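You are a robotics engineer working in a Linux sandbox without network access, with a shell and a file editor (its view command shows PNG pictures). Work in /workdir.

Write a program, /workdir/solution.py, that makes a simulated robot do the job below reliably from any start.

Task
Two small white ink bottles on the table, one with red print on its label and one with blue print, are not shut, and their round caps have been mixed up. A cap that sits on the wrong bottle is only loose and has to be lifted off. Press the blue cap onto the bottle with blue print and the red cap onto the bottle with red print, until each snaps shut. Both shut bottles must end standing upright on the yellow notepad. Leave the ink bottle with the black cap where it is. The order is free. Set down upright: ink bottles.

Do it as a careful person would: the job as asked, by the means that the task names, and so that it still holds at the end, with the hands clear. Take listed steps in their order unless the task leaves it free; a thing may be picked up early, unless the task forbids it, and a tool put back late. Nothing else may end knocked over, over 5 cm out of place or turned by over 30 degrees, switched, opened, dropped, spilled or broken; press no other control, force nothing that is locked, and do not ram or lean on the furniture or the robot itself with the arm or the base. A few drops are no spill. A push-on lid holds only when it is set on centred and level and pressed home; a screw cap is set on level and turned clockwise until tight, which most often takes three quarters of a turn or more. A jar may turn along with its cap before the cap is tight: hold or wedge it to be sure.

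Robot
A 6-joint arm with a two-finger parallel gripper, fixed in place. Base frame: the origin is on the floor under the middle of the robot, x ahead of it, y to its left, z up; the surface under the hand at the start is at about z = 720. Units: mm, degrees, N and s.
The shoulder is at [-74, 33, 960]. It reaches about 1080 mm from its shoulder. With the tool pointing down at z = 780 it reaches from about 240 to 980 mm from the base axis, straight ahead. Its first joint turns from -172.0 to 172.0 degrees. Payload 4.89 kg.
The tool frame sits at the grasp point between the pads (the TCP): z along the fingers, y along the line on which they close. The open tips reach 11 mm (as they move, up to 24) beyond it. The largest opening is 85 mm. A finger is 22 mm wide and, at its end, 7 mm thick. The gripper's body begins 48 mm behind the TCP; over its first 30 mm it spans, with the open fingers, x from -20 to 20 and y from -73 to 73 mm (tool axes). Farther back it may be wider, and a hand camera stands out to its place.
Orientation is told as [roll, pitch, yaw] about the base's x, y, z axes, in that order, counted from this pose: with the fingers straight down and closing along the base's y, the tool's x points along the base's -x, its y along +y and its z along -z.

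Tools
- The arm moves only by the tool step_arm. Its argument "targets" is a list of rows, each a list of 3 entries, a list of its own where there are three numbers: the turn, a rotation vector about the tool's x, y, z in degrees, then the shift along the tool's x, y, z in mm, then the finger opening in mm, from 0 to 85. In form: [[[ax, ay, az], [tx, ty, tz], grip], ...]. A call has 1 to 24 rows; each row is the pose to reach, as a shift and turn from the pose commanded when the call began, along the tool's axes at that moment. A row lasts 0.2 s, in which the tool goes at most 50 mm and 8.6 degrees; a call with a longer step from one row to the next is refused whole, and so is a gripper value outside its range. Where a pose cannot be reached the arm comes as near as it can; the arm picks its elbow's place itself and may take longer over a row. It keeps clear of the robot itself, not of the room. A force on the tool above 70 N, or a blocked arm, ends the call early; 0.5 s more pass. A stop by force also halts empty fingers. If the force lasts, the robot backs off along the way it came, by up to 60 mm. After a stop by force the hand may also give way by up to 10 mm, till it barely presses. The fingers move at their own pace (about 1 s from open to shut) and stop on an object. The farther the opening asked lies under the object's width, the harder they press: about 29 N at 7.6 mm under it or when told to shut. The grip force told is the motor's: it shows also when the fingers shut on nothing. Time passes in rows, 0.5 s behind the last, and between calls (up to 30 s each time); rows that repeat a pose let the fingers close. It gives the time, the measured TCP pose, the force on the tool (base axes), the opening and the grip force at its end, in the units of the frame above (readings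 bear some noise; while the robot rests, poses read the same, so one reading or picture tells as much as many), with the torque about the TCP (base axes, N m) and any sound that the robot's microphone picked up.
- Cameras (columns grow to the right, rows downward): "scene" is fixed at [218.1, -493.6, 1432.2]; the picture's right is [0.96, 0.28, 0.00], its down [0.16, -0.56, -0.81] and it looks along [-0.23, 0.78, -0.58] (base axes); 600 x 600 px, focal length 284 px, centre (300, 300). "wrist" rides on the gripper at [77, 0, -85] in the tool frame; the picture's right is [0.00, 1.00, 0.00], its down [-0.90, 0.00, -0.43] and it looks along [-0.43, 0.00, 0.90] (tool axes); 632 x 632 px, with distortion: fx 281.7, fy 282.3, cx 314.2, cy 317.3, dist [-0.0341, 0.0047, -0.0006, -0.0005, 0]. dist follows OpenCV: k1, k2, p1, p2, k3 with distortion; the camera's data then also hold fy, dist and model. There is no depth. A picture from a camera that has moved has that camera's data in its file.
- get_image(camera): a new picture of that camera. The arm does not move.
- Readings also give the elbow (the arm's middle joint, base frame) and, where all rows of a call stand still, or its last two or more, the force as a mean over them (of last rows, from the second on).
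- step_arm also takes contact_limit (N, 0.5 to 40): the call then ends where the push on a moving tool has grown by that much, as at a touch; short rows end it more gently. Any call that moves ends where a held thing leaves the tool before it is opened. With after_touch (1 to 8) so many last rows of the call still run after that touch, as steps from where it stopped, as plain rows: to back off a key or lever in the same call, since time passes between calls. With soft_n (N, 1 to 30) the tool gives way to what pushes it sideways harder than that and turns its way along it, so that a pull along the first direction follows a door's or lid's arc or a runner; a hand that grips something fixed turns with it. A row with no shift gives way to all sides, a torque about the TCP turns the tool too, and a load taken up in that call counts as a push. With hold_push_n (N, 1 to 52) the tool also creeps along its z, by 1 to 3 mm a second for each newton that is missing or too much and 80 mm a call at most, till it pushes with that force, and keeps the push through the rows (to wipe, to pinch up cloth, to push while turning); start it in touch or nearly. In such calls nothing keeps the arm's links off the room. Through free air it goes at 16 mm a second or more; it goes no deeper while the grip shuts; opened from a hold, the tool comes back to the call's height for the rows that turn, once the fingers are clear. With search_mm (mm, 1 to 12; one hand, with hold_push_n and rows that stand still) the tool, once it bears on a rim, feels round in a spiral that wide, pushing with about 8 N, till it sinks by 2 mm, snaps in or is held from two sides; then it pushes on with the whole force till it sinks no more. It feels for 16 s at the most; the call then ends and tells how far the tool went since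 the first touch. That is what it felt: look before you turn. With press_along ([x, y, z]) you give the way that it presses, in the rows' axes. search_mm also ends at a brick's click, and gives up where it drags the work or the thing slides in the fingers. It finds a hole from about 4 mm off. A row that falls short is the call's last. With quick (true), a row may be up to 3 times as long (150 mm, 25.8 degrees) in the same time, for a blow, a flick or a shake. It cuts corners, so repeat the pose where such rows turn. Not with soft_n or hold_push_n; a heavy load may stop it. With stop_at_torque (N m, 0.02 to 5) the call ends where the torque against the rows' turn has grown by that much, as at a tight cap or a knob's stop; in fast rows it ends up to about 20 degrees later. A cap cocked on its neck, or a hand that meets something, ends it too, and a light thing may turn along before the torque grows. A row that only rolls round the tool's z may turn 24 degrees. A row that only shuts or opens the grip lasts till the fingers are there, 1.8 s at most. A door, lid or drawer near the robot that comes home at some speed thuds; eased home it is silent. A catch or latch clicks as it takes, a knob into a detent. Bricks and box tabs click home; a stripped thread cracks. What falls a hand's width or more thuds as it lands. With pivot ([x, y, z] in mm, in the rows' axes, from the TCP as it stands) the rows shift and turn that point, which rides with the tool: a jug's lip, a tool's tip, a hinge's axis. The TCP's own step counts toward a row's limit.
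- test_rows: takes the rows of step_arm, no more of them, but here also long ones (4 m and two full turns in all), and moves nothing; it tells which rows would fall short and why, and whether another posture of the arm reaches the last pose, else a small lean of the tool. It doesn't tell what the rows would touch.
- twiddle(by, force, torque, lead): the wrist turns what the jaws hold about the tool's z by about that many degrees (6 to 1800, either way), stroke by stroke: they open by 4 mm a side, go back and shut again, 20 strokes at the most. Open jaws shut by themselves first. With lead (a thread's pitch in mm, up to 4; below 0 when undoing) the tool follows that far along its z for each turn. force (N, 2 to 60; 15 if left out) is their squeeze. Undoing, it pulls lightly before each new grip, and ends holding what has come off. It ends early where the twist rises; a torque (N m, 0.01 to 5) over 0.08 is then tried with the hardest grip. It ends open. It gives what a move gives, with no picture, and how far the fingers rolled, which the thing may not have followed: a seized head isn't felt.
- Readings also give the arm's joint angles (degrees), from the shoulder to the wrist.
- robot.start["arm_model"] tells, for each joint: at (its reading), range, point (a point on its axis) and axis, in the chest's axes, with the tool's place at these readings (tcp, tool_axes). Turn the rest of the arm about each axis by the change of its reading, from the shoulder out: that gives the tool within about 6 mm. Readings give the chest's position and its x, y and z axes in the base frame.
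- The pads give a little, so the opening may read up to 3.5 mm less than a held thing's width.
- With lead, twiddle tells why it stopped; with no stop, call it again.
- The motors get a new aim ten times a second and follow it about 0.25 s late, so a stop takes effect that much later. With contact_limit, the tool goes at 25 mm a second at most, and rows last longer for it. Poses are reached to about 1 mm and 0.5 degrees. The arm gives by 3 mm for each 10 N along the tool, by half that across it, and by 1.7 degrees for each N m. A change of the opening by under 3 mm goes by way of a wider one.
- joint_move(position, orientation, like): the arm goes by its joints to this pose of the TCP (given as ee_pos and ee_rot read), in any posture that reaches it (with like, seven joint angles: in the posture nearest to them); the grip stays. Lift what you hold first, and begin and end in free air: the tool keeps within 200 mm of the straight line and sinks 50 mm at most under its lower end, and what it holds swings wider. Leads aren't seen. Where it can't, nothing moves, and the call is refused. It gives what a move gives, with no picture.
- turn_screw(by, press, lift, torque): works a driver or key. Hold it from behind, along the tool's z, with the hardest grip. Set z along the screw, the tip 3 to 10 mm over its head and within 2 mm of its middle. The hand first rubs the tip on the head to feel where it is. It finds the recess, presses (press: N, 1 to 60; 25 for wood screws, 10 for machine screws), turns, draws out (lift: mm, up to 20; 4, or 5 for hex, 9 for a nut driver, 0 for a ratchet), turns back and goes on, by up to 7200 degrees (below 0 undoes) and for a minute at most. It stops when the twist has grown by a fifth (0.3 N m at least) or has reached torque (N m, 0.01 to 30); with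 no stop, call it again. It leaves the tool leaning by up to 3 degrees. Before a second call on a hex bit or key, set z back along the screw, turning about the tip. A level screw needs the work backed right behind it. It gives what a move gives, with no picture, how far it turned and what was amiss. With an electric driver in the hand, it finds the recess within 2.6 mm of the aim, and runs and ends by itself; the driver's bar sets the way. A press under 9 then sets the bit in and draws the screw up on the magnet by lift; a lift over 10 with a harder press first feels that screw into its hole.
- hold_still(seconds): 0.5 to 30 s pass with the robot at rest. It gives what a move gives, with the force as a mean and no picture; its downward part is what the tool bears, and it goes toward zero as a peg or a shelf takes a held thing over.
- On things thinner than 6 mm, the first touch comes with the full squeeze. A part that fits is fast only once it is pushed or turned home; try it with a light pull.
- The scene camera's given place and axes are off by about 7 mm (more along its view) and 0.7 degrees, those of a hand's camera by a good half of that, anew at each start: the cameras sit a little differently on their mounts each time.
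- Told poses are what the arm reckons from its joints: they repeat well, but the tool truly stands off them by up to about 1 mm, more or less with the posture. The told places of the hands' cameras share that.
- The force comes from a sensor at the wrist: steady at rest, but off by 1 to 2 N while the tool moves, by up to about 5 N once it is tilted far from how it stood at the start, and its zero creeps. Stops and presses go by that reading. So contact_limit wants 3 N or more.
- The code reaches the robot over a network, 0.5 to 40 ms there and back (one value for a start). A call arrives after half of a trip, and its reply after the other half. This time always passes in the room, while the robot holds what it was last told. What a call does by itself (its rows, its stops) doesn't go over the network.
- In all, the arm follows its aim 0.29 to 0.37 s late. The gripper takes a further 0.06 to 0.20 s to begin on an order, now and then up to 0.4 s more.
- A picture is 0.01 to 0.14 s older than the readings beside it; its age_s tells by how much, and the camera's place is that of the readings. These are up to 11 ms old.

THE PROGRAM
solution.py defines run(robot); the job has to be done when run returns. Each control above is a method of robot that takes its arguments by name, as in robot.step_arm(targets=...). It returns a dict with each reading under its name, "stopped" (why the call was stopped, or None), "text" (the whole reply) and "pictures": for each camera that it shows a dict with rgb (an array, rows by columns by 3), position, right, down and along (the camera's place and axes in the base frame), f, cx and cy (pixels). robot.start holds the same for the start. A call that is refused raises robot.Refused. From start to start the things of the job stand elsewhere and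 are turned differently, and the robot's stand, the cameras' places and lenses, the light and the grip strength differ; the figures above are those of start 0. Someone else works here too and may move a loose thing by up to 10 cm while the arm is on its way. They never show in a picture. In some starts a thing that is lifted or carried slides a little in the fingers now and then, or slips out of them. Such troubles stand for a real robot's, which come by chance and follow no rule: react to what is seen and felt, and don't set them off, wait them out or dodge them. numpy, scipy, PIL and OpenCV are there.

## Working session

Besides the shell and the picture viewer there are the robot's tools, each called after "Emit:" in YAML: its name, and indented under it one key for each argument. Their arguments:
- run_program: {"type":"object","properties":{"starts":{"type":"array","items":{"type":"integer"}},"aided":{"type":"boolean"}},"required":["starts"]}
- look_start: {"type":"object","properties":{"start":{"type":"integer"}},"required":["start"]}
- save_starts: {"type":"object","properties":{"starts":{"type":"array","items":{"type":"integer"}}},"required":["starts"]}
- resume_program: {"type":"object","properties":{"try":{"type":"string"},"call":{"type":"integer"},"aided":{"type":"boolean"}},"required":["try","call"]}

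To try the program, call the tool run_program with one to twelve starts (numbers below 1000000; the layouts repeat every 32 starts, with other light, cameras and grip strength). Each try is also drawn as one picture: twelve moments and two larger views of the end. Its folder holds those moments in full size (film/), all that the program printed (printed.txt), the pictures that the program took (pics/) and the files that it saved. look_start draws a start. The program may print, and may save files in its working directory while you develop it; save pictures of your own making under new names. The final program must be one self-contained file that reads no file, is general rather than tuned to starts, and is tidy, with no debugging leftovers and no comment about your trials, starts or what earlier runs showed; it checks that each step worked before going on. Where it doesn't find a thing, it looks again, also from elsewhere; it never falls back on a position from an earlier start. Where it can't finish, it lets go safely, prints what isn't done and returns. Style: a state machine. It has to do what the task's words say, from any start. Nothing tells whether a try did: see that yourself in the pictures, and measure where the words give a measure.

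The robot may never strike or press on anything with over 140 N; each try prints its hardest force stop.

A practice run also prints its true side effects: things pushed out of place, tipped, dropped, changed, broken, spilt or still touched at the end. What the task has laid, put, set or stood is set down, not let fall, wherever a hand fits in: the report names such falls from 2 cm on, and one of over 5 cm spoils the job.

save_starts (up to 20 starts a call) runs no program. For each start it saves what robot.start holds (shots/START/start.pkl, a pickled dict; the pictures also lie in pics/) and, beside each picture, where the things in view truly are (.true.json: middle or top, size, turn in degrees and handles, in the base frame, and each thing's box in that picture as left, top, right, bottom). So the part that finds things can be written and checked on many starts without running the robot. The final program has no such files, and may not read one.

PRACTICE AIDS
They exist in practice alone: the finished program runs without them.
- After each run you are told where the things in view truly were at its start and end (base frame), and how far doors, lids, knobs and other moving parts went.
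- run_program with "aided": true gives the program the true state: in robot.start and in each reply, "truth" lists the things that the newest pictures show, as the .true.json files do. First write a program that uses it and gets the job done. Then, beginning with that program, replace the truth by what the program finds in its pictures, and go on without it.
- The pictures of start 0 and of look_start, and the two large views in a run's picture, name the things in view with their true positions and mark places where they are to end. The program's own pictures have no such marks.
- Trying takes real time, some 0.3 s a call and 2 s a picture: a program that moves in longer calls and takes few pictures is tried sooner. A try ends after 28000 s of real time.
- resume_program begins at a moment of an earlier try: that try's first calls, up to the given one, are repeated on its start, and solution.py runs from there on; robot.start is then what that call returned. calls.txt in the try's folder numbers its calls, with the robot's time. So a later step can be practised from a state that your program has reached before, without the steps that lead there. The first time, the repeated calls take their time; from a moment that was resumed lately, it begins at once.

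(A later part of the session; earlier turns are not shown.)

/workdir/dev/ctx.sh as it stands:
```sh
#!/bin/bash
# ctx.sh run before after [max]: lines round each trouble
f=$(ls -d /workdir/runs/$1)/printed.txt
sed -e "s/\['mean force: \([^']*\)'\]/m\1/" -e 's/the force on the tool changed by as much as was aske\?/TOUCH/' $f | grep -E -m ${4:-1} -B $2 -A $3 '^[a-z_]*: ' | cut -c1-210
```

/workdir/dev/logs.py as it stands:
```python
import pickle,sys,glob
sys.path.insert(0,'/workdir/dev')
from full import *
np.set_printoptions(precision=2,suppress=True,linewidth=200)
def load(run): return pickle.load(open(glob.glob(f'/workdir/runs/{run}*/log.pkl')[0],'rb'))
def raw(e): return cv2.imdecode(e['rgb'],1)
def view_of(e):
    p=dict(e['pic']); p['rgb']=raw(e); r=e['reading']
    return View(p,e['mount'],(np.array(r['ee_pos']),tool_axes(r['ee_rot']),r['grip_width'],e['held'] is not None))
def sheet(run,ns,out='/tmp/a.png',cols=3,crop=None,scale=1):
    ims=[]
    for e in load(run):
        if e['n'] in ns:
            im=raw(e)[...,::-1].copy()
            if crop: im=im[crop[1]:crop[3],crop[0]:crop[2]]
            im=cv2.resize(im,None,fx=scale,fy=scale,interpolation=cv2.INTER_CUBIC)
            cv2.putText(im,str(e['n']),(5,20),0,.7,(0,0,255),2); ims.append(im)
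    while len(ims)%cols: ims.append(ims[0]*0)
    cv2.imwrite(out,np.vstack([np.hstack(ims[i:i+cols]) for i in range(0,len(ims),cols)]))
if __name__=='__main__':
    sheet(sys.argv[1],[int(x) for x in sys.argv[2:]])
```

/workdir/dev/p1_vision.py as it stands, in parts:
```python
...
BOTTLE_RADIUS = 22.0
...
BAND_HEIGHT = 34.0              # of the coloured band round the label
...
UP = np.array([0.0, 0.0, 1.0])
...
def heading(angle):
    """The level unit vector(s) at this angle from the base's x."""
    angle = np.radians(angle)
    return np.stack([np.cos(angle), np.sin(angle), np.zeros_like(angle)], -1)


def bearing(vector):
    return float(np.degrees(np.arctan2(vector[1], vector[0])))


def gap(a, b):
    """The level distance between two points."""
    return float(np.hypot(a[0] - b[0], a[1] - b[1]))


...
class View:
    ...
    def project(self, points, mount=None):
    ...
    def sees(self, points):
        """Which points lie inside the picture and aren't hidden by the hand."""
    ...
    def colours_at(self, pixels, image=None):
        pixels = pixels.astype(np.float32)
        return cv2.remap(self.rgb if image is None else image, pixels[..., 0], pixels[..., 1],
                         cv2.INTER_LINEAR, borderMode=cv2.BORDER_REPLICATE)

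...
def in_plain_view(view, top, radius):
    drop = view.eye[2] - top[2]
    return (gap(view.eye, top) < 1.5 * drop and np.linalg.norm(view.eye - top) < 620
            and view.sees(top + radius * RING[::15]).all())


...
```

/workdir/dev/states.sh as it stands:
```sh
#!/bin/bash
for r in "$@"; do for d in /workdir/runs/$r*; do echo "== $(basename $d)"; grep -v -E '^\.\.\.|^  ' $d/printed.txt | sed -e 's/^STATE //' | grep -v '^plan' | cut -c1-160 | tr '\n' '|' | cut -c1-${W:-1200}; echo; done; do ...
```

```bash
cd /workdir && sed -n 1,420p dev/p3_job.py
```

```text
# ---------------------------------------------------------------- the job

CAP_OPENING = 52.0              # finger opening round a cap
TILTS = (0.0, 6.0, 12.0, 18.0, 24.0, 30.0, 36.0)
CARRY_Z = TABLE_Z + 19.0        # a carried bottle's foot: just over the pad and the flat things
SURVEY_Z = 1020.0
TOUCH, PRESS, HARD_PRESS = 3.0, 17.0, 38.0
NECK_PLAY = 0.55                # how far off centre a cap still drops over the neck
NECK_DEPTH = RIM_HEIGHT + CAP_HEIGHT - CAPPED_HEIGHT


@dataclass
class Held:
    """What the fingers hold: always by the cap."""
    colour: str
    top: np.ndarray             # middle of the cap's top, in the tool's axes
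    axes: np.ndarray            # the cap's axes, in the tool's
    origin: np.ndarray          # where the cap's top was when it was grasped
    with_bottle: bool = False
    tries: int = 0              # at setting it on its bottle


Sight = namedtuple("Sight", "view things pad")


def grip_pose(cap_top, yaw, tilt, tip_gap):
    """The pose in which the shut fingertips end `tip_gap` over a cap's lower edge."""
    ahead = min(6.0, tilt / 4)
    height = tip_gap + FINGER_HALF_WIDTH * np.sin(np.radians(tilt)) - CAP_HEIGHT
    return pose_with(UP * tip_length(2 * CAP_RADIUS),
                     cap_top + ahead * heading(yaw) + height * UP, yaw, tilt)


def uncapped(bottle):
    return Thing(bottle.top + (RIM_HEIGHT - CAPPED_HEIGHT) * UP, None, True, bottle.label)


class Job:
    """The state machine. Each state is a method that returns the name of the next one."""

    def __init__(self, robot):
        self.robot, self.arm = robot, Arm(robot)
        self.mount, self.calibrated = np.zeros(6), False
        self.things, self.pad, self.held = [], None, None
        self.shut = set()       # colours whose cap has snapped or has borne its bottle
        self.colour = None      # the colour being worked on
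        self.centre = None      # where to begin looking
        self.spot = None        # where the carried bottle is to stand
        self.visits = Counter()

    def run(self):
        state = "survey"
        while state != "end":
            self.visits[state] += 1
            if state != "give_up" and (self.visits[state] > 40 or self.visits["recover"] > 14):
                state = "give_up"
            try:
                state = getattr(self, state)()
            except (Trouble, self.robot.Refused) as trouble:
                print(f"{state}: {trouble}")
                state = "end" if state == "give_up" else "recover"

    # ------------------------------------------------------------ what is known

    def bottle(self, colour):
        return next((thing for thing in self.things if thing.label == colour), None)

    def cap(self, colour):
        return next((thing for thing in self.things if thing.cap == colour), None)

    def others(self, *these):
        return [thing for thing in self.things if all(thing is not this for this in these)]

    def all_known(self):
        return self.pad is not None and all(
            self.bottle(colour) and (self.cap(colour) or self.held and self.held.colour == colour)
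            for colour in COLOURS)

    def on_pad(self, thing):
        return self.pad is not None and self.pad.margin(thing.top) > BOTTLE_RADIUS + 2

    def level_of(self, thing):
        """The height of a thing's top when it stands upright where it is."""
        raised = self.pad is not None and self.pad.margin(thing.top) > 0
        return TABLE_Z + thing.height + PAD_THICKNESS * raised

    def unfinished(self):
        problems = []
        for colour in COLOURS:
            bottle = self.bottle(colour)
            if colour not in self.shut:
                problems.append(f"the {colour} bottle isn't shut")
            if bottle is None or not self.on_pad(bottle):
                problems.append(f"the {colour} bottle isn't seen to stand on the notepad")
        return problems

    def note(self, seen):
        """Enter a sighting, in place of whatever it shows to be out of date."""
        for old in list(self.things):
            if gap(old.top, seen.top) < 15 and old.is_bottle and seen.is_bottle:
                seen.label = seen.label or old.label
            if (gap(old.top, seen.top) < 25 or (seen.cap and old.cap == seen.cap)
                    or (seen.label and old.label == seen.label)):
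                self.things = self.others(old)
        self.things.append(seen)

    # ------------------------------------------------------------ looking

    def picture(self):
        picture = self.robot.get_image(camera="wrist")["pictures"]["wrist"]
        hand = (self.arm.position, self.arm.axes, self.arm.width, self.held is not None)
        return View(picture, self.mount, hand)

    def look(self):
        """Take a picture and enter what it shows."""
        view = self.picture()
        pad = find_pad(view, view.eye, 2.2 * (view.eye[2] - TABLE_Z))
        if pad and pad.whole:
            self.pad = pad
        things = find_things(view, self.level_of, but=self.held and self.held.colour)
        for thing in things:
            self.note(thing)
        return Sight(view, things, pad)

    def travel(self, goal):
        """Go to a pose over the bottles, rising first where the hand is among them."""
        self.rise()
        self.arm.move(hovering(goal, self.arm.opening), pace=25 if self.held else 45)

    def rise(self):
        raised = hovering(self.arm.aim, self.arm.opening)
        if raised.position[2] > self.arm.aim.position[2] + 1:
            self.arm.move(raised, pace=10)

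    def clear_view(self):
        """Spread empty fingers, so that the camera sees between them."""
        if not self.held:
            self.rise()
            self.arm.opening = 85.0

    def viewpoint(self, target, back, up, side=0.0, yaw=None, tilts=(0.0, 10.0, 20.0, 30.0)):
        """A pose whose camera is `back` short of a target, or as little farther as reach needs."""
        yaw = self.arm.outward(target) if yaw is None else yaw
        for extra in range(0, 260, 15):
            eye = target - (back + extra) * heading(yaw) + side * heading(yaw + 90.0) + up * UP
            for tilt in tilts:
                pose = hovering(pose_with(CAMERA, eye, yaw, tilt), self.arm.opening)
                rise = pose.position[2] + (pose.axes @ CAMERA)[2] - target[2]
                shows = np.degrees(np.arctan2(back + extra + 20, rise)) < tilt + 28
                if self.arm.reaches(pose) and (shows or extra == 0 and len(tilts) == 1):
                    return pose
        raise Trouble("found no place to look from")

    def sweep(self):
        """Poses from which to search the table, nearest to the last sign of the job first."""
        middle = self.arm.outward(self.centre)
        for swing in (0, -24, 24, -48, 48):
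            for distance, tilt in ((570, 0.0), (740, 12.0)):
                yaw = middle + swing
                pose = Pose(at_height(self.arm.shoulder + distance * heading(yaw), SURVEY_Z),
                            yaw, tilt)
                if self.arm.reaches(pose):
                    yield pose

    def look_at_pad(self, guess):
        """Measure the pad from close by; it is None afterwards if it didn't show whole."""
        for back, up, swing in ((90, 330, 0), (130, 380, 0), (90, 330, 30), (90, 330, -30)):
            self.travel(self.viewpoint(guess, back, up, yaw=self.arm.outward(guess) + swing))
            pad = self.look().pad
            if pad is None:
                break
            if pad.whole:
                return
            guess = pad.middle
        self.pad = None

    def approach(self, thing):
        """Look at a thing from a slant that shows its label. Returns it as it is seen now."""
        def same(other):
            return (other.cap == thing.cap and other.is_bottle == thing.is_bottle
                    and gap(other.top, thing.top) < 130
                    and (other.label == thing.label or thing.label is None))

        for back, up, swing in ((130, 180, 0), (150, 260, 0), (130, 180, 40), (130, 180, -40)):
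            self.travel(self.viewpoint(thing.top, back, up, yaw=self.arm.outward(thing.top) + swing))
            matches = [other for other in self.look().things if same(other)]
            if matches:
                return min(matches, key=lambda other: gap(other.top, thing.top))
        self.things = self.others(thing)
        raise Trouble("a thing isn't where it was seen")

    def measure(self, thing, yaw, tilt):
        """Triangulate a thing from two sides, with the hand turned as it will be for the work."""
        views = []
        for side in (-50, 50):
            self.travel(self.viewpoint(thing.top, 35, 130, side, yaw, (tilt,)))
            views.append(self.picture())
        self.refine(thing, views, (7.0, 3.0, 1.5, 1.5))
        return views

    @staticmethod
    def refine(thing, views, searches=(2.5, 1.5)):
        top, outlines = fit_round(views, thing.cap, thing.top, 20.0, searches)
        if min(outline.support(top) for outline in outlines) < 0.6:
            raise Trouble("a thing has moved")
        thing.top = top

    def see_held(self, view):
        """Update where the held cap sits in the fingers, which it may have slid and turned in."""
        position, axes = view.hand[:2]
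        before = np.append(self.held.top, 0.0)

        def placed(values):
            return position + axes @ values[:3], axes @ turn([0, values[3], 0]) @ self.held.axes

        def fit(values, turn_play):
            for search in (9.0, 4.0, 2.0, 1.5):
                top, cap_axes = placed(values)
                outline = Outline(view, self.held.colour, top, search, cap_axes)
                outline.weight *= np.abs(NORMALS[:, 1]) > 0.5
                values = solve(lambda trial: [outline.errors(*placed(trial)),
                                              (trial - before) / [30, 3, 30, turn_play]], values)
            return values, outline.support(*placed(values))

        values, support = fit(before, 30.0)
        if abs(values[3]) < 3.0:
            values, support = fit(np.append(values[:3], 0.0), 0.01)
        if support < 0.45:
            raise Trouble("the cap isn't seen between the fingers")
        self.held.top, self.held.axes = values[:3], turn([0, values[3], 0]) @ self.held.axes

    # ------------------------------------------------------------ handling

    def stance(self, top, tilts, avoid):
        """The (yaw, tilt) in which the hand reaches a cap's top at this point with most room."""
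        choices = []
        for tilt, swing in itertools.product(tilts, range(-90, 91, 15)):
            pose = grip_pose(top, self.arm.outward(top) + swing, tilt, 1.0)
            if self.arm.reaches(pose) and self.arm.reaches(pose.shifted(70 * UP)):
                room = hand_clearance(pose, CAP_OPENING, avoid)
                choices.append((min(room, 15.0) - 0.02 * abs(swing) - 0.2 * tilt, pose.yaw, tilt))
        if not choices:
            raise Trouble("out of reach")
        return max(choices)[1:]

    def has_cap(self):
        return abs(self.arm.width - 2 * CAP_RADIUS) < 3.5

    def grasp(self, thing, least_tilt):
        """Take hold of a thing by its cap."""
        yaw, tilt = self.stance(thing.top, [t for t in TILTS if t >= least_tilt], self.others(thing))
        self.arm.opening = CAP_OPENING
        self.measure(thing, yaw, tilt)
        goal = grip_pose(thing.top, yaw, tilt, 0.8 if thing.is_bottle else 1.8)
        self.travel(goal)
        if self.arm.move(goal, pace=4, contact=5.0, trust=0.5):
            raise Trouble("the fingers met something on the way down")
        if Outline(self.picture(), thing.cap, thing.top, 3.0).support(thing.top, play=2.5) < 0.5:
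            raise Trouble("the cap isn't between the fingers")
        self.arm.fingers(0)
        if not self.has_cap():
            raise Trouble("the fingers didn't close on the cap")
        axes = self.arm.axes
        self.held = Held(thing.cap, axes.T @ (thing.top - self.arm.position), axes.T, thing.top)
        self.things = self.others(thing)

    def held_top(self):
        return self.arm.position + self.arm.axes @ self.held.top

    def level_tilt(self):
        """The hand's tilt at which the held cap is level."""
        return float(np.degrees(np.arctan2(-self.held.axes[0, 2], -self.held.axes[2, 2])))

    def shift_held_to(self, top, **options):
        """Bring the held cap's top to a point without turning the hand."""
        return self.arm.move(
            self.arm.aim._replace(position=top - self.arm.axes @ self.held.top), **options)

    def set_down(self, top):
        """Lower what is held until it rests with the cap's top at about this point; let go."""
        if not self.shift_held_to(top - 8 * UP, pace=1.5, contact=TOUCH):
            raise Trouble("nothing was felt under what is held")
        if abs(self.held_top()[2] - top[2]) > 6.5:
            raise Trouble("what is held rests on something else")
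        held, top = self.held, at_height(self.held_top(), top[2])
        self.release()
        self.note(Thing(top, held.colour, held.with_bottle, held.colour if held.with_bottle else None))

    def release(self):
        self.arm.fingers(min(self.arm.width + 20, 85.0))
        self.held = None
        self.rise()

    def carry_to(self, top):
        """Carry the held bottle low round the other things until it hangs over a place."""
        start, first_yaw, tilt = self.held_top(), self.arm.aim.yaw, self.arm.aim.tilt
        yaw, _ = self.stance(top, (tilt,), self.things)
        corners = route(start, top, [(thing.top, 2 * BOTTLE_RADIUS + 18) for thing in self.things])
        if corners is None:
            raise Trouble("the way is blocked")
        lengths = np.cumsum([gap(a, b) for a, b in zip([start] + corners, corners)])
        for corner, share in zip(corners, lengths / max(lengths[-1], 1e-6)):
            self.arm.move(pose_with(self.held.top, at_height(corner, CARRY_Z + CAPPED_HEIGHT),
                                    first_yaw + share * (yaw - first_yaw), tilt), pace=15)

    def feel_for_neck(self, on_rim):
        """Lower the held cap at the likeliest places in turn until it passes the bottle's rim."""
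        steps = np.arange(-3, 3.01, 0.1)
        offsets = np.stack(np.meshgrid(steps, steps), -1)
        odds = (1 + np.sum(offsets ** 2, -1) / 0.6 ** 2) ** -2.0
        for _ in range(9):
            best = ndimage.gaussian_filter(odds, NECK_PLAY / 0.2)
            target = on_rim + at_height(offsets[np.unravel_index(best.argmax(), best.shape)], 0)
            for height in (3.5, 2.0) * 2:
                self.shift_held_to(target + height * UP, pace=6, trust=0.5)
                if gap(self.held_top(), target) < 0.3:
                    break
            if not self.shift_held_to(at_height(self.held_top(), on_rim[2] - NECK_DEPTH - 4),
                                      pace=1.0, contact=TOUCH):
                raise Trouble("the bottle isn't under the cap")
            here = self.held_top()
            if here[2] < on_rim[2] - 3.0:
                return
            miss = np.linalg.norm(offsets - (here - on_rim)[:2], axis=-1)
            odds *= np.clip((miss - NECK_PLAY) / 0.4 + 0.5, 0.03, 1)
            self.shift_held_to(at_height(here, on_rim[2] + 2), pace=3, trust=0.5)
        raise Trouble("the cap doesn't go over the neck")

    def pad_spot(self, bottle):
        """A place on the pad for this bottle that leaves a good one for the other."""
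        steps = np.arange(-100, 101, 8.0)
        grid = np.stack(np.meshgrid(steps, steps), -1).reshape(-1, 2)
        spots = self.pad.middle[:2] + grid @ self.pad.axes
        spots = spots[self.pad.margin(spots) > BOTTLE_RADIUS + 12]
        out = np.linalg.norm(spots - self.arm.shoulder[:2], axis=1)
        cost = np.maximum(out - 860, 0) + 0.03 * out + 0.8 * np.maximum(55 - self.pad.margin(spots), 0)
        for other in self.others(bottle):
            cost += 20 * np.maximum(74 - np.linalg.norm(spots - other.top[:2], axis=1), 0)
        if not any(self.on_pad(self.bottle(colour)) for colour in COLOURS):
            apart = np.linalg.norm(spots[:, None] - spots[None], axis=-1) > 76
            cost = cost + np.min(np.where(apart, cost, 1e4), axis=1)
        return at_height(spots[np.argmin(cost)], self.pad.middle[2] + CAPPED_HEIGHT)

    def bare_spot(self, near):
        """A bare place on the table near a point, clear of the things and well in reach."""
        self.travel(self.viewpoint(at_height(near, TABLE_Z), 90, 340))
        points, bare = find_clutter(self.look().view, near, 200)
        out = np.linalg.norm(points[..., :2] - self.arm.shoulder[:2], axis=-1)
        score = (3 * np.minimum(bare, 40) - 0.2 * np.linalg.norm(points - near, axis=-1)
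                 - np.maximum(np.abs(out - 660) - 170, 0))
        for thing in self.things:
            score -= 3 * np.maximum(85 - np.linalg.norm((points - thing.top)[..., :2], axis=-1), 0)
        best = np.unravel_index(score.argmax(), score.shape)
        if bare[best] < CAP_RADIUS + 6:
            raise Trouble("found no bare place on the table")
        return points[best]

    # ------------------------------------------------------------ states

    def survey(self):
        """Find both bottles, both caps and the pad."""
        if self.centre is None:
            scene = View(self.robot.start["pictures"]["scene"], np.zeros(6))
            pad = find_pad(scene, self.arm.shoulder, 1200)
            self.centre = pad.middle if pad else self.arm.position
        self.clear_view()
        self.things, self.pad = [], None
        visited = []
        for count, pose in enumerate(self.sweep(), 1):
            self.travel(pose)
            pad = self.look().pad
            if self.pad is None and pad and count > 1:
                self.look_at_pad(pad.middle)
            while count > 1 and not all(self.bottle(colour) for colour in COLOURS):
                unread = [thing.top for thing in self.things
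                          if thing.is_bottle and not thing.label and thing.cap != "black"
                          and sum(gap(thing.top, place) < 20 for place in visited) < 2]
                if not unread:
                    break
                again = any(gap(unread[0], place) < 20 for place in visited)
                self.travel(self.viewpoint(unread[0], 130, 150,
                                           yaw=self.arm.outward(unread[0]) + 50 * again))
                self.look()
                visited.append(unread[0])
            if self.all_known() and count > 1 and (self.cap("black") or count > 5):
                self.centre = np.mean([self.pad.middle, *(thing.top for thing in self.things)], 0)
                return "plan" if self.calibrated else "calibrate"
        raise Trouble("not all things were found")

    def calibrate(self):
        """Learn the wrist camera's true mount by looking at one cap from several poses."""
        cap = min((self.cap(colour) for colour in COLOURS),
                  key=lambda thing: abs(gap(thing.top, self.arm.shoulder) - 600))
        cap = self.approach(cap)
        sightings = []
        for back, up, side, swing, tilt in ((70, 150, 0, 70, 0), (10, 140, 70, 0, 0),
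                                            (10, 140, -70, 0, 0), (110, 150, 0, 0, 20),
                                            (70, 150, 0, -70, 0), (90, 240, 0, 0, 0)):
            self.travel(self.viewpoint(cap.top, back, up, side, self.arm.outward(cap.top) + swing,
                                       (tilt, tilt + 10.0, tilt + 20.0)))
            sight = self.look()
            sightings += [(sight.view, thing) for thing in sight.things if thing.cap]
        tracks = []
        for thing in self.things:
            shown = [view for view, seen in sightings
                     if seen.cap == thing.cap and gap(seen.top, thing.top) < 14]
            if len(shown) > 1:
                tracks.append((thing, self.level_of(thing), shown))
        if max((len(shown) for _, _, shown in tracks), default=0) < 5 or (
                calibrate(self.mount, tracks) < 0.8):
            self.mount[:] = 0
            raise Trouble("the camera couldn't be calibrated")
        self.calibrated = True
        return "plan"

    def plan(self):
        """Choose the next piece of work from what is known."""
        if not self.all_known():
```

```bash
cd /workdir && sed -n '421,$p' dev/p3_job.py
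```

```text
            return "survey"
        self.shut = {colour for colour in self.shut if self.bottle(colour).cap == colour}
        if self.held:
            self.colour = self.held.colour
            free = self.bottle(self.colour).cap is None
            return "set_cap" if free and self.held.tries < 3 else "park_cap"
        for wanted, state in ((lambda c: self.bottle(c).cap == c and c not in self.shut, "push_cap"),
                              (lambda c: self.bottle(c).cap is None, "take_cap"),
                              (lambda c: c not in self.shut and self.cap(c).is_bottle, "take_cap"),
                              (lambda c: not self.on_pad(self.bottle(c)), "take_bottle")):
            due = [colour for colour in COLOURS if wanted(colour)]
            if due:
                self.colour = due[0]
                return state
        return "verify"

    def take_cap(self):
        """Pick the cap off the table or off the wrong bottle."""
        self.clear_view()
        bottle = self.approach(self.bottle(self.colour))
        _, tilt = self.stance(at_height(bottle.top, self.level_of(bottle) + 3), TILTS,
                              self.others(bottle))
        cap = self.cap(self.colour)
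        if cap is None:
            return "survey"
        cap = self.approach(cap)
        self.grasp(cap, tilt)
        self.arm.lift(16, pace=3)
        if cap.is_bottle:
            self.note(uncapped(cap))
        return "plan"

    def park_cap(self):
        """Lay the held cap on the table."""
        top = self.bare_spot(self.held.origin) + CAP_HEIGHT * UP
        self.see_held(self.picture())
        yaw, tilt = self.stance(top, (self.level_tilt(),), self.things)
        self.travel(pose_with(self.held.top, top, yaw, tilt))
        self.shift_held_to(top + 10 * UP, pace=8)
        self.set_down(top)
        return "plan"

    def set_cap(self):
        """Bring the held cap over the neck of its bottle."""
        self.held.tries += 1
        bottle = self.bottle(self.colour)
        yaw, tilt = self.stance(bottle.top + 3 * UP, (self.level_tilt(),), self.others(bottle))
        views = self.measure(bottle, yaw, tilt)
        self.see_held(views[-1])
        self.travel(pose_with(self.held.top, bottle.top + 68 * UP, yaw, self.level_tilt()))
        views.append(self.picture())
        self.refine(bottle, views)
        self.see_held(views[-1])
        self.feel_for_neck(bottle.top + CAP_HEIGHT * UP)
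        return "press_cap"

    def press_cap(self):
        """Press the held cap home until it snaps."""
        snapped = self.arm.heard_snap()
        self.arm.lift(-12, pace=1, contact=PRESS)
        if snapped or self.arm.heard_snap():
            self.shut.add(self.colour)
        bottle = self.bottle(self.colour)
        bottle.top = at_height(self.held_top(), bottle.top[2] + CAPPED_HEIGHT - RIM_HEIGHT)
        bottle.cap = self.colour
        self.release()
        return "plan"

    def push_cap(self):
        """Push a cap that sits on its own bottle home with the shut fingertips."""
        self.clear_view()
        bottle = self.approach(self.bottle(self.colour))
        yaw, tilt = self.stance(bottle.top, TILTS, self.others(bottle))
        self.measure(bottle, yaw, tilt)
        tip = np.array([FINGER_HALF_WIDTH * (tilt > 0), 0.0, tip_length(0)])
        self.arm.fingers(0)
        self.travel(pose_with(tip, bottle.top, yaw, tilt))
        self.arm.move(pose_with(tip, bottle.top + 3 * UP, yaw, tilt), pace=6)
        self.arm.lift(-21, pace=1, contact=HARD_PRESS)
        snapped = self.arm.heard_snap()
        self.rise()
        if not snapped:
            return "take_bottle"
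        self.shut.add(self.colour)
        return "plan"

    def take_bottle(self):
        """Lift a bottle by its cap, which also shows that the cap holds."""
        self.clear_view()
        self.look_at_pad(self.pad.middle)
        if not self.all_known():
            return "survey"
        bottle = self.approach(self.bottle(self.colour))
        if not self.all_known():
            return "survey"
        self.spot = bottle.top if self.on_pad(bottle) else self.pad_spot(bottle)
        self.grasp(bottle, self.stance(self.spot, TILTS, self.others(bottle))[1])
        self.held.with_bottle = True
        self.shift_held_to(bottle.top + (CARRY_Z - TABLE_Z) * UP, pace=3)
        view = self.picture()
        self.see_held(view)
        if read_label(view, self.held_top() - CAPPED_HEIGHT * UP) == self.colour:
            self.shut.add(self.colour)
            return "carry_bottle"
        if read_label(view, bottle.top - CAPPED_HEIGHT * UP) != self.colour:
            raise Trouble("the bottle isn't seen under its cap")
        self.held.with_bottle = False
        self.note(uncapped(bottle))
        return "plan"

    def carry_bottle(self):
        """Stand the held bottle on the pad."""
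        self.carry_to(self.spot)
        view = self.picture()
        around = at_height(self.spot, self.pad.middle[2]) + (BOTTLE_RADIUS + 8) * RING[::4]
        around = around[(around - self.spot) @ heading(self.arm.aim.yaw) < -12]
        if np.mean(tint(view.colours_at(view.project(around[None])), "yellow") > 0.25) < 0.6:
            raise Trouble("the notepad isn't under the bottle")
        self.see_held(view)
        self.set_down(self.spot)
        return "plan"

    def verify(self):
        """See that both bottles stand on the pad with their own caps."""
        self.clear_view()
        for colour in COLOURS:
            if self.bottle(colour):
                self.approach(self.bottle(colour))
        self.look_at_pad(self.pad.middle)
        if self.unfinished():
            return "plan"
        print("Both bottles are shut and stand on the notepad.")
        return "end"

    def recover(self):
        """Put a carried bottle back, free an empty hand, and look at everything anew."""
        if self.held:
            self.arm.fingers(0)
            if not self.has_cap():
                self.held = None
        if self.held and self.held.with_bottle:
            if gap(self.held_top(), self.held.origin) > 5:
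                self.carry_to(self.held.origin)
            self.set_down(self.held.origin)
        elif not self.held and self.arm.opening == 0 and self.arm.width > 5:
            self.release()
        self.rise()
        return "survey"

    def give_up(self):
        """Put down whatever is held, lift the hand clear and say what is left undone."""
        try:
            if self.held and not self.held.with_bottle:
                self.park_cap()
        except Trouble as trouble:
            print(f"park_cap: {trouble}")
        print("Not done: " + ("; ".join(self.unfinished()) or "the last check") + ".")
        if self.held:
            self.arm.move(self.arm.aim._replace(position=at_height(self.arm.position, TABLE_Z)),
                          pace=2, contact=TOUCH)
            self.release()
        self.rise()
        return "end"


def run(robot):
    Job(robot).run()
```

```bash
cd /workdir && cat dev/t_label.py; ls runs; ls runs/010* -d; ls runs/010*4*/ | head; du -sh runs; nproc
```

```text
from logs import *
def feats(view,foot):
    toward = heading(bearing(view.eye - foot) + np.linspace(-60, 60, 25))
    heights = BAND_HEIGHT + np.linspace(-7, 7, 15)
    points = foot + BOTTLE_RADIUS * toward[:, None] + heights[:, None] * UP
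    sight = view.eye - points[:, 7]
    cos=np.sum(sight * toward, axis=1) / np.linalg.norm(sight, axis=1)
    usable = (cos>.12) & view.sees(points).all(axis=1)
    if usable.sum() < 8: return None
    rgb = view.colours_at(view.project(points[usable]))
    px=4*np.median(cos[usable])*282/np.linalg.norm(sight[12])
    m=rgb.mean(-1)+.1
    rg=(rgb[...,0]-rgb[...,1])/m; br=(rgb[...,2]-rgb[...,0])/m; bg=(rgb[...,2]-rgb[...,1])/m
    f=lambda a:np.median(a.max(1)-np.median(a,1))
    g=lambda a:np.median(a.max(1))
    return px,g(rg),f(rg),g(br),f(br),g(bg),f(bg)
for run in sys.argv[1:]:
    rows=[]
    for e in load(run)[:70]:
        v=view_of(e)
        for t in e['truth'] or []:
            if t['name']=='ink refill pot':
                foot=np.array(t['centre'])-28*UP+[.5,1,0]
                if not in_plain_view(v,foot+56*UP,16): continue
                f=feats(v,foot)
                if f: rows.append((round(foot[0]/20),round(foot[1]/20),*np.round(f,2).tolist(),e['n']))
    for r in sorted(rows): print(r)
002_start0
003_start0
004_start0
005_start0
006_start0
007_start0
008_start0
009_start1
009_start2
009_start5
009_start9
010_start10
010_start11
010_start12
010_start13
010_start14
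010_start15
010_start3
010_start4
010_start6
010_start7
010_start8
runs/010_start10
runs/010_start11
runs/010_start12
runs/010_start13
runs/010_start14
runs/010_start15
runs/010_start3
runs/010_start4
runs/010_start6
runs/010_start7
runs/010_start8
runs/010_start14/:
calls.txt
film
film.png
log.pkl
pics
printed.txt
solution.py

runs/010_start4/:
2.5G	runs
2
```

```bash
cd /workdir/dev && python3 -c "
from logs import *
L=load('010_start4')
for t in L[3]['truth']: print(t)
print(len(L))
"; ls ../runs/008_start0 ../runs/009_start1; cat ../runs/010_start4/calls.txt | head -5
```

```text
{'name': 'ink refill pot', 'centre': [50.0, 470.0, 748.0], 'size': [44.0, 44.0, 56.0], 'yaw': 0.0, 'tilt': 0, 'foot_top_z': [720.0, 776.0]}
{'name': 'ink refill pot', 'centre': [200.0, 470.0, 748.0], 'size': [44.0, 44.0, 56.0], 'yaw': 0.0, 'tilt': 0, 'foot_top_z': [720.0, 776.0]}
{'name': 'test log pad', 'centre': [102.0, 811.0, 724.0], 'size': [148.0, 210.0, 8.0], 'yaw': -27.0, 'tilt': 0, 'foot_top_z': [720.0, 728.0]}
{'name': 'refill pot cap', 'centre': [200.0, 470.0, 772.0], 'size': [32.0, 32.0, 13.0], 'yaw': 0.0, 'tilt': 0, 'foot_top_z': [765.0, 778.0]}
{'name': 'refill pot cap', 'centre': [410.0, 480.0, 772.0], 'size': [32.0, 32.0, 13.0], 'yaw': 0.0, 'tilt': 0, 'foot_top_z': [765.0, 779.0]}
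{'name': 'ink refill pot', 'centre': [410.0, 480.0, 748.0], 'size': [44.0, 44.0, 56.0], 'yaw': 0.0, 'tilt': 0, 'foot_top_z': [720.0, 776.0]}
{'name': 'refill pot cap', 'centre': [300.0, 670.0, 727.0], 'size': [32.0, 32.0, 13.0], 'yaw': 0.0, 'tilt': 0, 'foot_top_z': [720.0, 733.0]}
{'name': 'ruler', 'centre': [-190.0, 588.0, 721.0], 'size': [312.0, 34.0, 3.0], 'yaw': 2.0, 'tilt': 0, 'foot_top_z': [720.0, 723.0]}
218
../runs/008_start0:
calls.txt
film
film.png
log.pkl
pics
printed.txt
solution.py

../runs/009_start1:
calls.txt
film
film.png
log.pkl
pics
printed.txt
solution.py
1 3.8 s step_arm
2 3.8 s get_image
3 6.6 s step_arm
4 6.6 s get_image
5 9.9 s step_arm
```

```bash
cd /workdir/dev && cat > t_label2.py <<'E'
from logs import *
from collections import defaultdict
def feats(view,foot):
    toward = heading(bearing(view.eye - foot) + np.linspace(-60, 60, 25))
    heights = BAND_HEIGHT + np.linspace(-8, 8, 17)
    points = foot + BOTTLE_RADIUS * toward[:, None] + heights[:, None] * UP
    sight = view.eye - points[:, 8]
    facing = np.sum(sight * toward, axis=1) > 0.12 * np.linalg.norm(sight, axis=1)
    usable = facing & view.sees(points).all(axis=1)
    if usable.sum() < 8: return None
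    rgb = view.colours_at(view.project(points[usable]))
    o = (rgb[..., ::2] - rgb[..., 1:2]) / (rgb.mean(-1, keepdims=True) + 0.1)
    old=np.median(o.max(1) - np.maximum(np.median(o, 1), 0), axis=0)
    below=np.minimum.accumulate(o,axis=1); above=np.minimum.accumulate(o[:,::-1],axis=1)[:,::-1]
    prom=np.median((o-np.maximum(below,above)).max(1),axis=0)
    prom2=np.median((o-(below+above)/2).max(1),axis=0)
    return old,prom,prom2
rows=[]
for run in sys.argv[1:]:
    cl=defaultdict(list)
    for e in load(run):
        v=view_of(e)
        for t in e['truth'] or []:
            if t['name']=='ink refill pot' and t['tilt']==0:
                foot=np.array(t['centre'])-28*UP
                if not in_plain_view(v,foot+56*UP,16): continue
                f=feats(v,foot)
                if f: cl[(round(foot[0]/10),round(foot[1]/10),round(foot[2]))].append((e['n'],*f))
    for k,l in cl.items():
        a=np.array([np.concatenate(x[1:]) for x in l])
        m=a[:,2:4].max(0); lab='red' if m[0]>max(.15,2*m[1]) else 'blue' if m[1]>max(.15,2*m[0]) else 'none'
        for x,r in zip(l,a): rows.append((run,k,lab,x[0],r))
pickle.dump(rows,open('/tmp/lab.pkl','wb'))
E
python3 t_label2.py 008_start0 009_start1 009_start2 009_start5 009_start9 010_start3 010_start4 010_start6 010_start7 010_start8 010_start10 010_start11 010_start12 010_start13 010_start14 010_start15
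python3 - <<'E'
import pickle,numpy as np
import matplotlib; matplotlib.use('Agg'); import matplotlib.pyplot as P
rows=pickle.load(open('/tmp/lab.pkl','rb'))
f,ax=P.subplots(1,3,figsize=(18,6))
for i in range(3):
  for lab,c in(('red','r'),('blue','b'),('none','k')):
    for pad,mk in((0,'.'),(1,'x')):
        a=np.array([r[4] for r in rows if r[2]==lab and (r[1][2]>724)==pad])
        if len(a): ax[i].plot(a[:,2*i],a[:,2*i+1],c+mk,ms=4)
  ax[i].grid()
P.tight_layout();P.savefig('/tmp/a.png',dpi=80)
E
```

```text
Traceback (most recent call last):
  File "<stdin>", line 2, in <module>
ModuleNotFoundError: No module named 'matplotlib'
```

```bash
cd /workdir/dev && cat > /tmp/pl.py <<'E'
import pickle,numpy as np,cv2
rows=pickle.load(open('/tmp/lab.pkl','rb'))
im=np.full((500,1500,3),255,np.uint8)
for i in range(3):
  for g in np.arange(0,.7,.1):
    cv2.line(im,(i*500+int(30+g*700),0),(i*500+int(30+g*700),500),(220,220,220)); cv2.line(im,(i*500,int(470-g*700)),(i*500+500,int(470-g*700)),(220,220,220))
  for r in rows:
    c=dict(red=(0,0,255),blue=(255,0,0),none=(0,0,0))[r[2]]
    p=(i*500+int(30+r[4][2*i]*700),int(470-r[4][2*i+1]*700))
    if r[1][2]>724: cv2.drawMarker(im,p,c,cv2.MARKER_TILTED_CROSS,6)
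    else: cv2.circle(im,p,1,c,-1)
cv2.imwrite('/tmp/a.png',im)
E
python3 /tmp/pl.py
```

```text
(no output)
```

View /tmp/a.png

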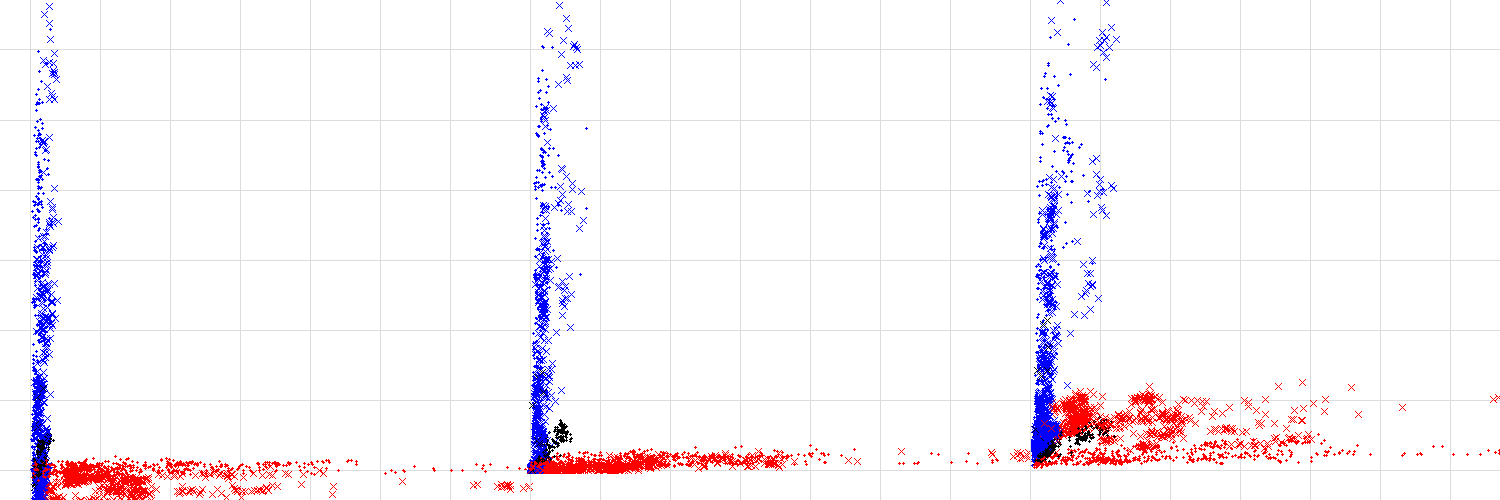

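```bash
cd /workdir/dev && python3 - <<'E'
import pickle,numpy as np
np.set_printoptions(precision=2,suppress=True,linewidth=200)
rows=pickle.load(open('/tmp/lab.pkl','rb'))
for r in rows:
    if r[0]=='010_start4' and r[1][2]>724 and 100<r[3]<175: print(r[1:])
for i in range(3):
    for lab,j in(('red',0),('blue',1)):
        for pad in (0,1):
            a=np.array([r[4] for r in rows if r[2]==lab and (r[1][2]>724)==pad and r[0]!='010_start4' and r[0]!='010_start15'])
            print(i,lab,pad,len(a),np.mean(a[:,2*i+j]>np.maximum(.11,2.5*a[:,2*i+1-j])).round(2),np.mean(a[:,2*i+j]>np.maximum(.09,2.5*a[:,2*i+1-j])).round(2))
E
grep -n -A3 '#13[0-2] ' ../runs/010_start4/printed.txt | cut -c1-250
```

```text
((10, 76, 728), 'blue', 126, array([ 0.01, -0.01,  0.01,  0.  ,  0.02,  0.06], dtype=float32))
((10, 76, 728), 'blue', 130, array([0.02, 0.12, 0.02, 0.1 , 0.03, 0.17], dtype=float32))
((10, 76, 728), 'blue', 132, array([0.03, 0.05, 0.04, 0.1 , 0.04, 0.18], dtype=float32))
((10, 76, 728), 'blue', 140, array([0.01, 0.02, 0.01, 0.02, 0.02, 0.07], dtype=float32))
((10, 76, 728), 'blue', 152, array([ 0.02, -0.01,  0.01,  0.01,  0.03,  0.06], dtype=float32))
((10, 76, 728), 'blue', 156, array([0.02, 0.12, 0.02, 0.11, 0.03, 0.16], dtype=float32))
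((10, 76, 728), 'blue', 158, array([0.02, 0.05, 0.03, 0.14, 0.04, 0.19], dtype=float32))
((10, 76, 728), 'blue', 166, array([0.01, 0.02, 0.02, 0.01, 0.03, 0.07], dtype=float32))
0 red 0 390 0.56 0.65
0 red 1 634 0.41 0.47
0 blue 0 220 0.63 0.7
0 blue 1 825 0.23 0.26
1 red 0 390 0.55 0.64
1 red 1 634 0.38 0.43
1 blue 0 220 0.6 0.65
1 blue 1 825 0.25 0.27
2 red 0 390 0.66 0.77
2 red 1 634 0.29 0.3
2 blue 0 220 0.69 0.8
2 blue 1 825 0.3 0.38
193:  #130 picture
194-     saw [('blue', 'B', None, [101.6, 762.9, 786.5])]
195:  #131 204.0 p[123.0, 744.4, 883.2] r[-0.1, -20.1, 136.7] f[0.6, 0.8, -0.4] g85.2/0 ['mean force: [0.46, 0.62, -0.3]']
196:  #132 picture
197-     saw [('blue', 'B', None, [101.4, 762.8, 786.5])]
198-  #133 207.6 p[416.1, 446.4, 1019.8] r[0.0, 0.2, 51.6] f[-0.1, 0.7, 0.1] g85.2/0 ['mean force: [0.15, 0.02, 0.1]']
199-  #134 picture
```

```bash
cd /workdir/dev && python3 - <<'E'
from logs import *
ims=[]
for run,ns in(('010_start4',(130,132,8,12,14)),('010_start13',range(1,200))):
  for e in load(run):
    if e['n'] in ns:
        v=view_of(e)
        for t in e['truth']:
            if t['name']=='ink refill pot':
                foot=np.array(t['centre'])-28*UP
                d=gap(v.eye,foot)
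                if not in_plain_view(v,foot+56*UP,16) or d<100 or np.linalg.norm(v.eye-foot)>300: continue
                toward = heading(bearing(v.eye - foot) + np.linspace(-70, 70, 100))
                h=np.linspace(50,0,100)
                pts=foot+22*toward[None]+h[:,None,None]*UP
                rgb=v.colours_at(v.project(pts))
                im=np.clip(rgb[...,::-1]*220,0,255).astype(np.uint8)
                im=cv2.resize(im,None,fx=1.8,fy=1.8); cv2.putText(im,'%s %d'%(run[-2:],e['n']),(2,172),0,.5,(0,0,0)); ims.append(im)
                if e['n']==130 and run.endswith('4'): print(np.c_[h[::2],np.median(rgb[::2,30:70],1)])
ims=ims[:24]
while len(ims)%8: ims.append(ims[0]*0)
cv2.imwrite('/tmp/a.png',np.vstack([np.hstack(ims[i:i+8]) for i in range(0,len(ims),8)]))
E
```

```text
[[50.    1.09  1.1   1.12]
 [48.99  1.12  1.12  1.14]
 [47.98  1.14  1.14  1.16]
 [46.97  1.14  1.15  1.17]
 [45.96  1.14  1.15  1.18]
 [44.95  1.14  1.15  1.17]
 [43.94  1.15  1.14  1.16]
 [42.93  1.15  1.15  1.15]
 [41.92  1.14  1.13  1.11]
 [40.91  1.12  1.11  1.07]
 [39.9   1.1   1.09  1.04]
 [38.89  1.07  1.05  1.  ]
 [37.88  0.98  0.97  0.96]
 [36.87  0.8   0.79  0.83]
 [35.86  0.57  0.56  0.63]
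 [34.85  0.43  0.42  0.53]
 [33.84  0.57  0.56  0.67]
 [32.83  0.82  0.8   0.83]
 [31.82  0.95  0.93  0.91]
 [30.81  1.03  1.01  0.97]
 [29.8   1.04  1.03  0.97]
 [28.79  1.06  1.03  0.95]
 [27.78  1.04  1.02  0.93]
 [26.77  1.04  1.03  0.94]
 [25.76  1.04  1.02  0.92]
 [24.75  1.04  1.02  0.92]
 [23.74  1.05  1.02  0.94]
 [22.73  1.06  1.04  0.94]
 [21.72  1.07  1.04  0.94]
 [20.71  1.06  1.03  0.92]
 [19.7   1.04  1.01  0.91]
 [18.69  1.03  1.01  0.9 ]
 [17.68  1.02  1.    0.9 ]
 [16.67  1.01  0.98  0.88]
 [15.66  0.99  0.97  0.86]
 [14.65  0.99  0.96  0.86]
 [13.64  0.97  0.95  0.85]
 [12.63  0.96  0.95  0.84]
 [11.62  0.95  0.93  0.83]
 [10.61  0.93  0.91  0.83]
 [ 9.6   0.91  0.9   0.81]
 [ 8.59  0.89  0.88  0.78]
 [ 7.58  0.88  0.85  0.75]
 [ 6.57  0.85  0.83  0.75]
 [ 5.56  0.83  0.81  0.73]
 [ 4.55  0.82  0.81  0.67]
 [ 3.54  0.8   0.78  0.61]
 [ 2.53  0.78  0.76  0.56]
 [ 1.52  0.79  0.75  0.5 ]
 [ 0.51  0.8   0.76  0.48]]
```

View /tmp/a.png

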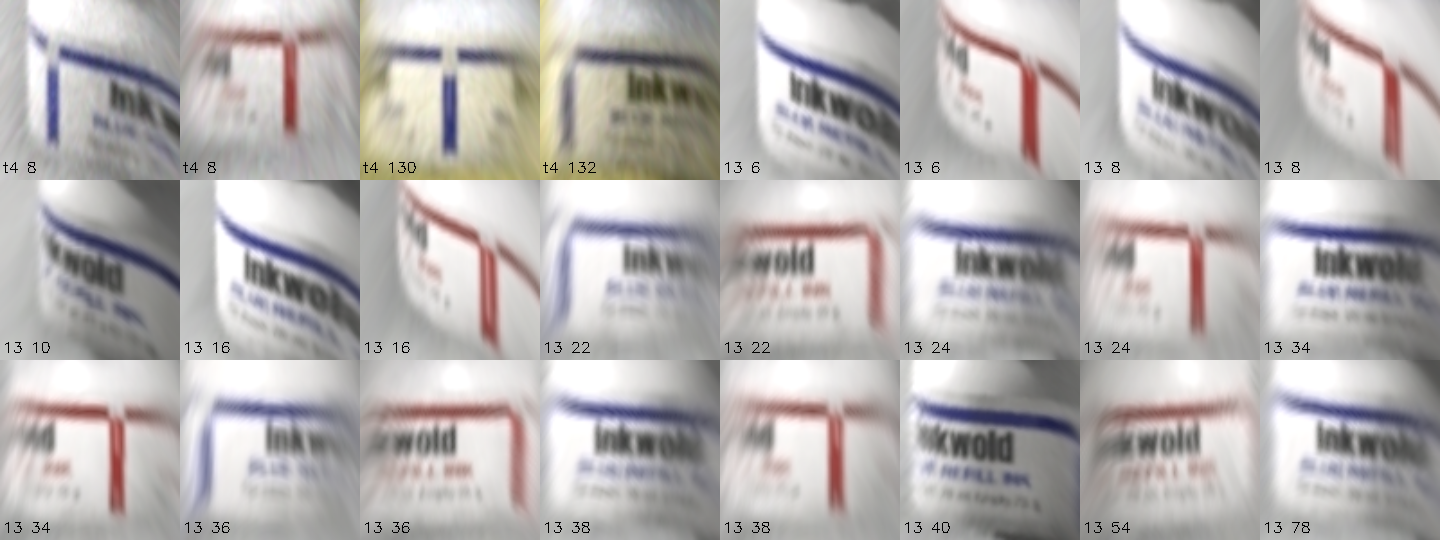

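```bash
cd /workdir && W=900 dev/states.sh 010_start15; dev/ctx.sh 010_start15 14 3 1; grep -n 'pad (' runs/010_start15/printed.txt | head -5; python3 - <<'E'
import pickle,glob
s=pickle.load(open(glob.glob('shots/15/start.pkl')[0],'rb'))
print(s['chest position'],s['arm_model']['point'][0],s['ee_pos'],s['ee_rot'])
E
```

```text
== 010_start15
survey None|calibrate None|take_cap blue|set_cap blue|press_cap blue|take_cap red|set_cap red|press_cap red|take_bottle blue|take_bottle: found no place to look from|recover blue|survey blue|take_bottle blue|take_bottle: found no place to look from|recover blue|survey blue|take_bottle blue|take_bottle: found no place to look from|recover blue|survey blue|take_bottle blue|take_bottle: found no place to look from|recover blue|survey blue|take_bottle blue|take_bottle: found no place to look from|recover blue|survey blue|take_bottle blue|take_bottle: found no place to look from|recover blue|survey blue|take_bottle blue|take_bottle: found no place to look from|recover blue|survey blue|take_bottle blue|take_bottle: found no place to look from|recover blue|survey blue|take_bottle blue|take_bottle: found no place to look from|recover blue|survey blue|take_bottle blue|take_bottle: found no place 

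  #72 106.2 p[667.1, 313.9, 791.9] r[0.0, -0.1, 27.4] f[0.1, 0.2, 0.7] g31.5/40 ['stopped in row 17: TOUCH'] TRUE cap in hand [ 0.08  0.13 18.9 ] tilt 0
STATE press_cap red
  #73 108.9 p[667.7, 314.4, 790.9] r[-0.1, -0.3, 27.4] f[0.1, -0.2, 1.0] g31.5/40 ['heard: snap', 'stopped in row 11: TOUCH'] TRUE cap in hand [ 0.02 -0.46 18.9 ] tilt 0
  #74 110.3 p[666.9, 314.8, 789.8] r[-0.1, -0.3, 27.4] f[-0.1, -0.2, 0.2] g51.6/0 m[-0.1, -0.28, 0.51] TRUE cap in hand [-0.52 -1.19 17.81] tilt 0
  #75 112.0 p[666.6, 313.8, 818.2] r[-0.1, -0.3, 27.4] f[0.4, -0.2, 0.4] g51.6/0 m[0.17, -0.18, 0.53]
STATE plan red
STATE take_bottle blue
  #76 114.2 p[822.4, 398.1, 973.5] r[-0.1, -0.3, 27.4] f[-0.3, -0.2, 0.1] g85.2/0 m[-0.17, -0.15, 1.06]
  #77 picture
     saw [('red', 'B', 'red', [666.8, 314.5, 778.5]), ('black', 'B', None, [822.0, 172.0, 778.5])]
     pad (array([836.23, 404.81, 728.  ]), array([188.63, 144.17]), 21.948699951171875)
  #78 117.4 p[588.4, 640.8, 906.9] r[0.0, -19.9, 50.7] f[0.1, -0.3, 0.4] g85.2/0 m[-0.03, 0.34, 0.59]
  #79 picture
     saw [('blue', 'B', 'blue', [607.7, 664.1, 778.5])]
take_bottle: found no place to look from
STATE recover blue
STATE survey blue
  #80 120.8 p[573.3, 247.6, 1020.0] r[-0.1, 0.0, 25.7] f[0.0, 0.0, 0.2] g85.2/0 m[-0.33, -0.57, 0.33]
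11:     pad (array([829.34, 395.96, 728.  ]), array([193.12, 142.5 ]), 22.01128387451172)
119:     pad (array([836.23, 404.81, 728.  ]), array([188.63, 144.17]), 21.948699951171875)
135:     pad (array([833.19, 402.88, 728.  ]), array([194.98, 144.84]), 21.801406860351562)
141:     pad (array([836.43, 404.55, 728.  ]), array([188.69, 144.33]), 21.948699951171875)
157:     pad (array([833.36, 402.65, 728.  ]), array([194.98, 145.21]), 21.801406860351562)
[0.0, 0.1, 959.8] [60.0, 0.0, 0.0] [165.7, 414.1, 1035.6] [0.1, -0.1, 0.0]
```

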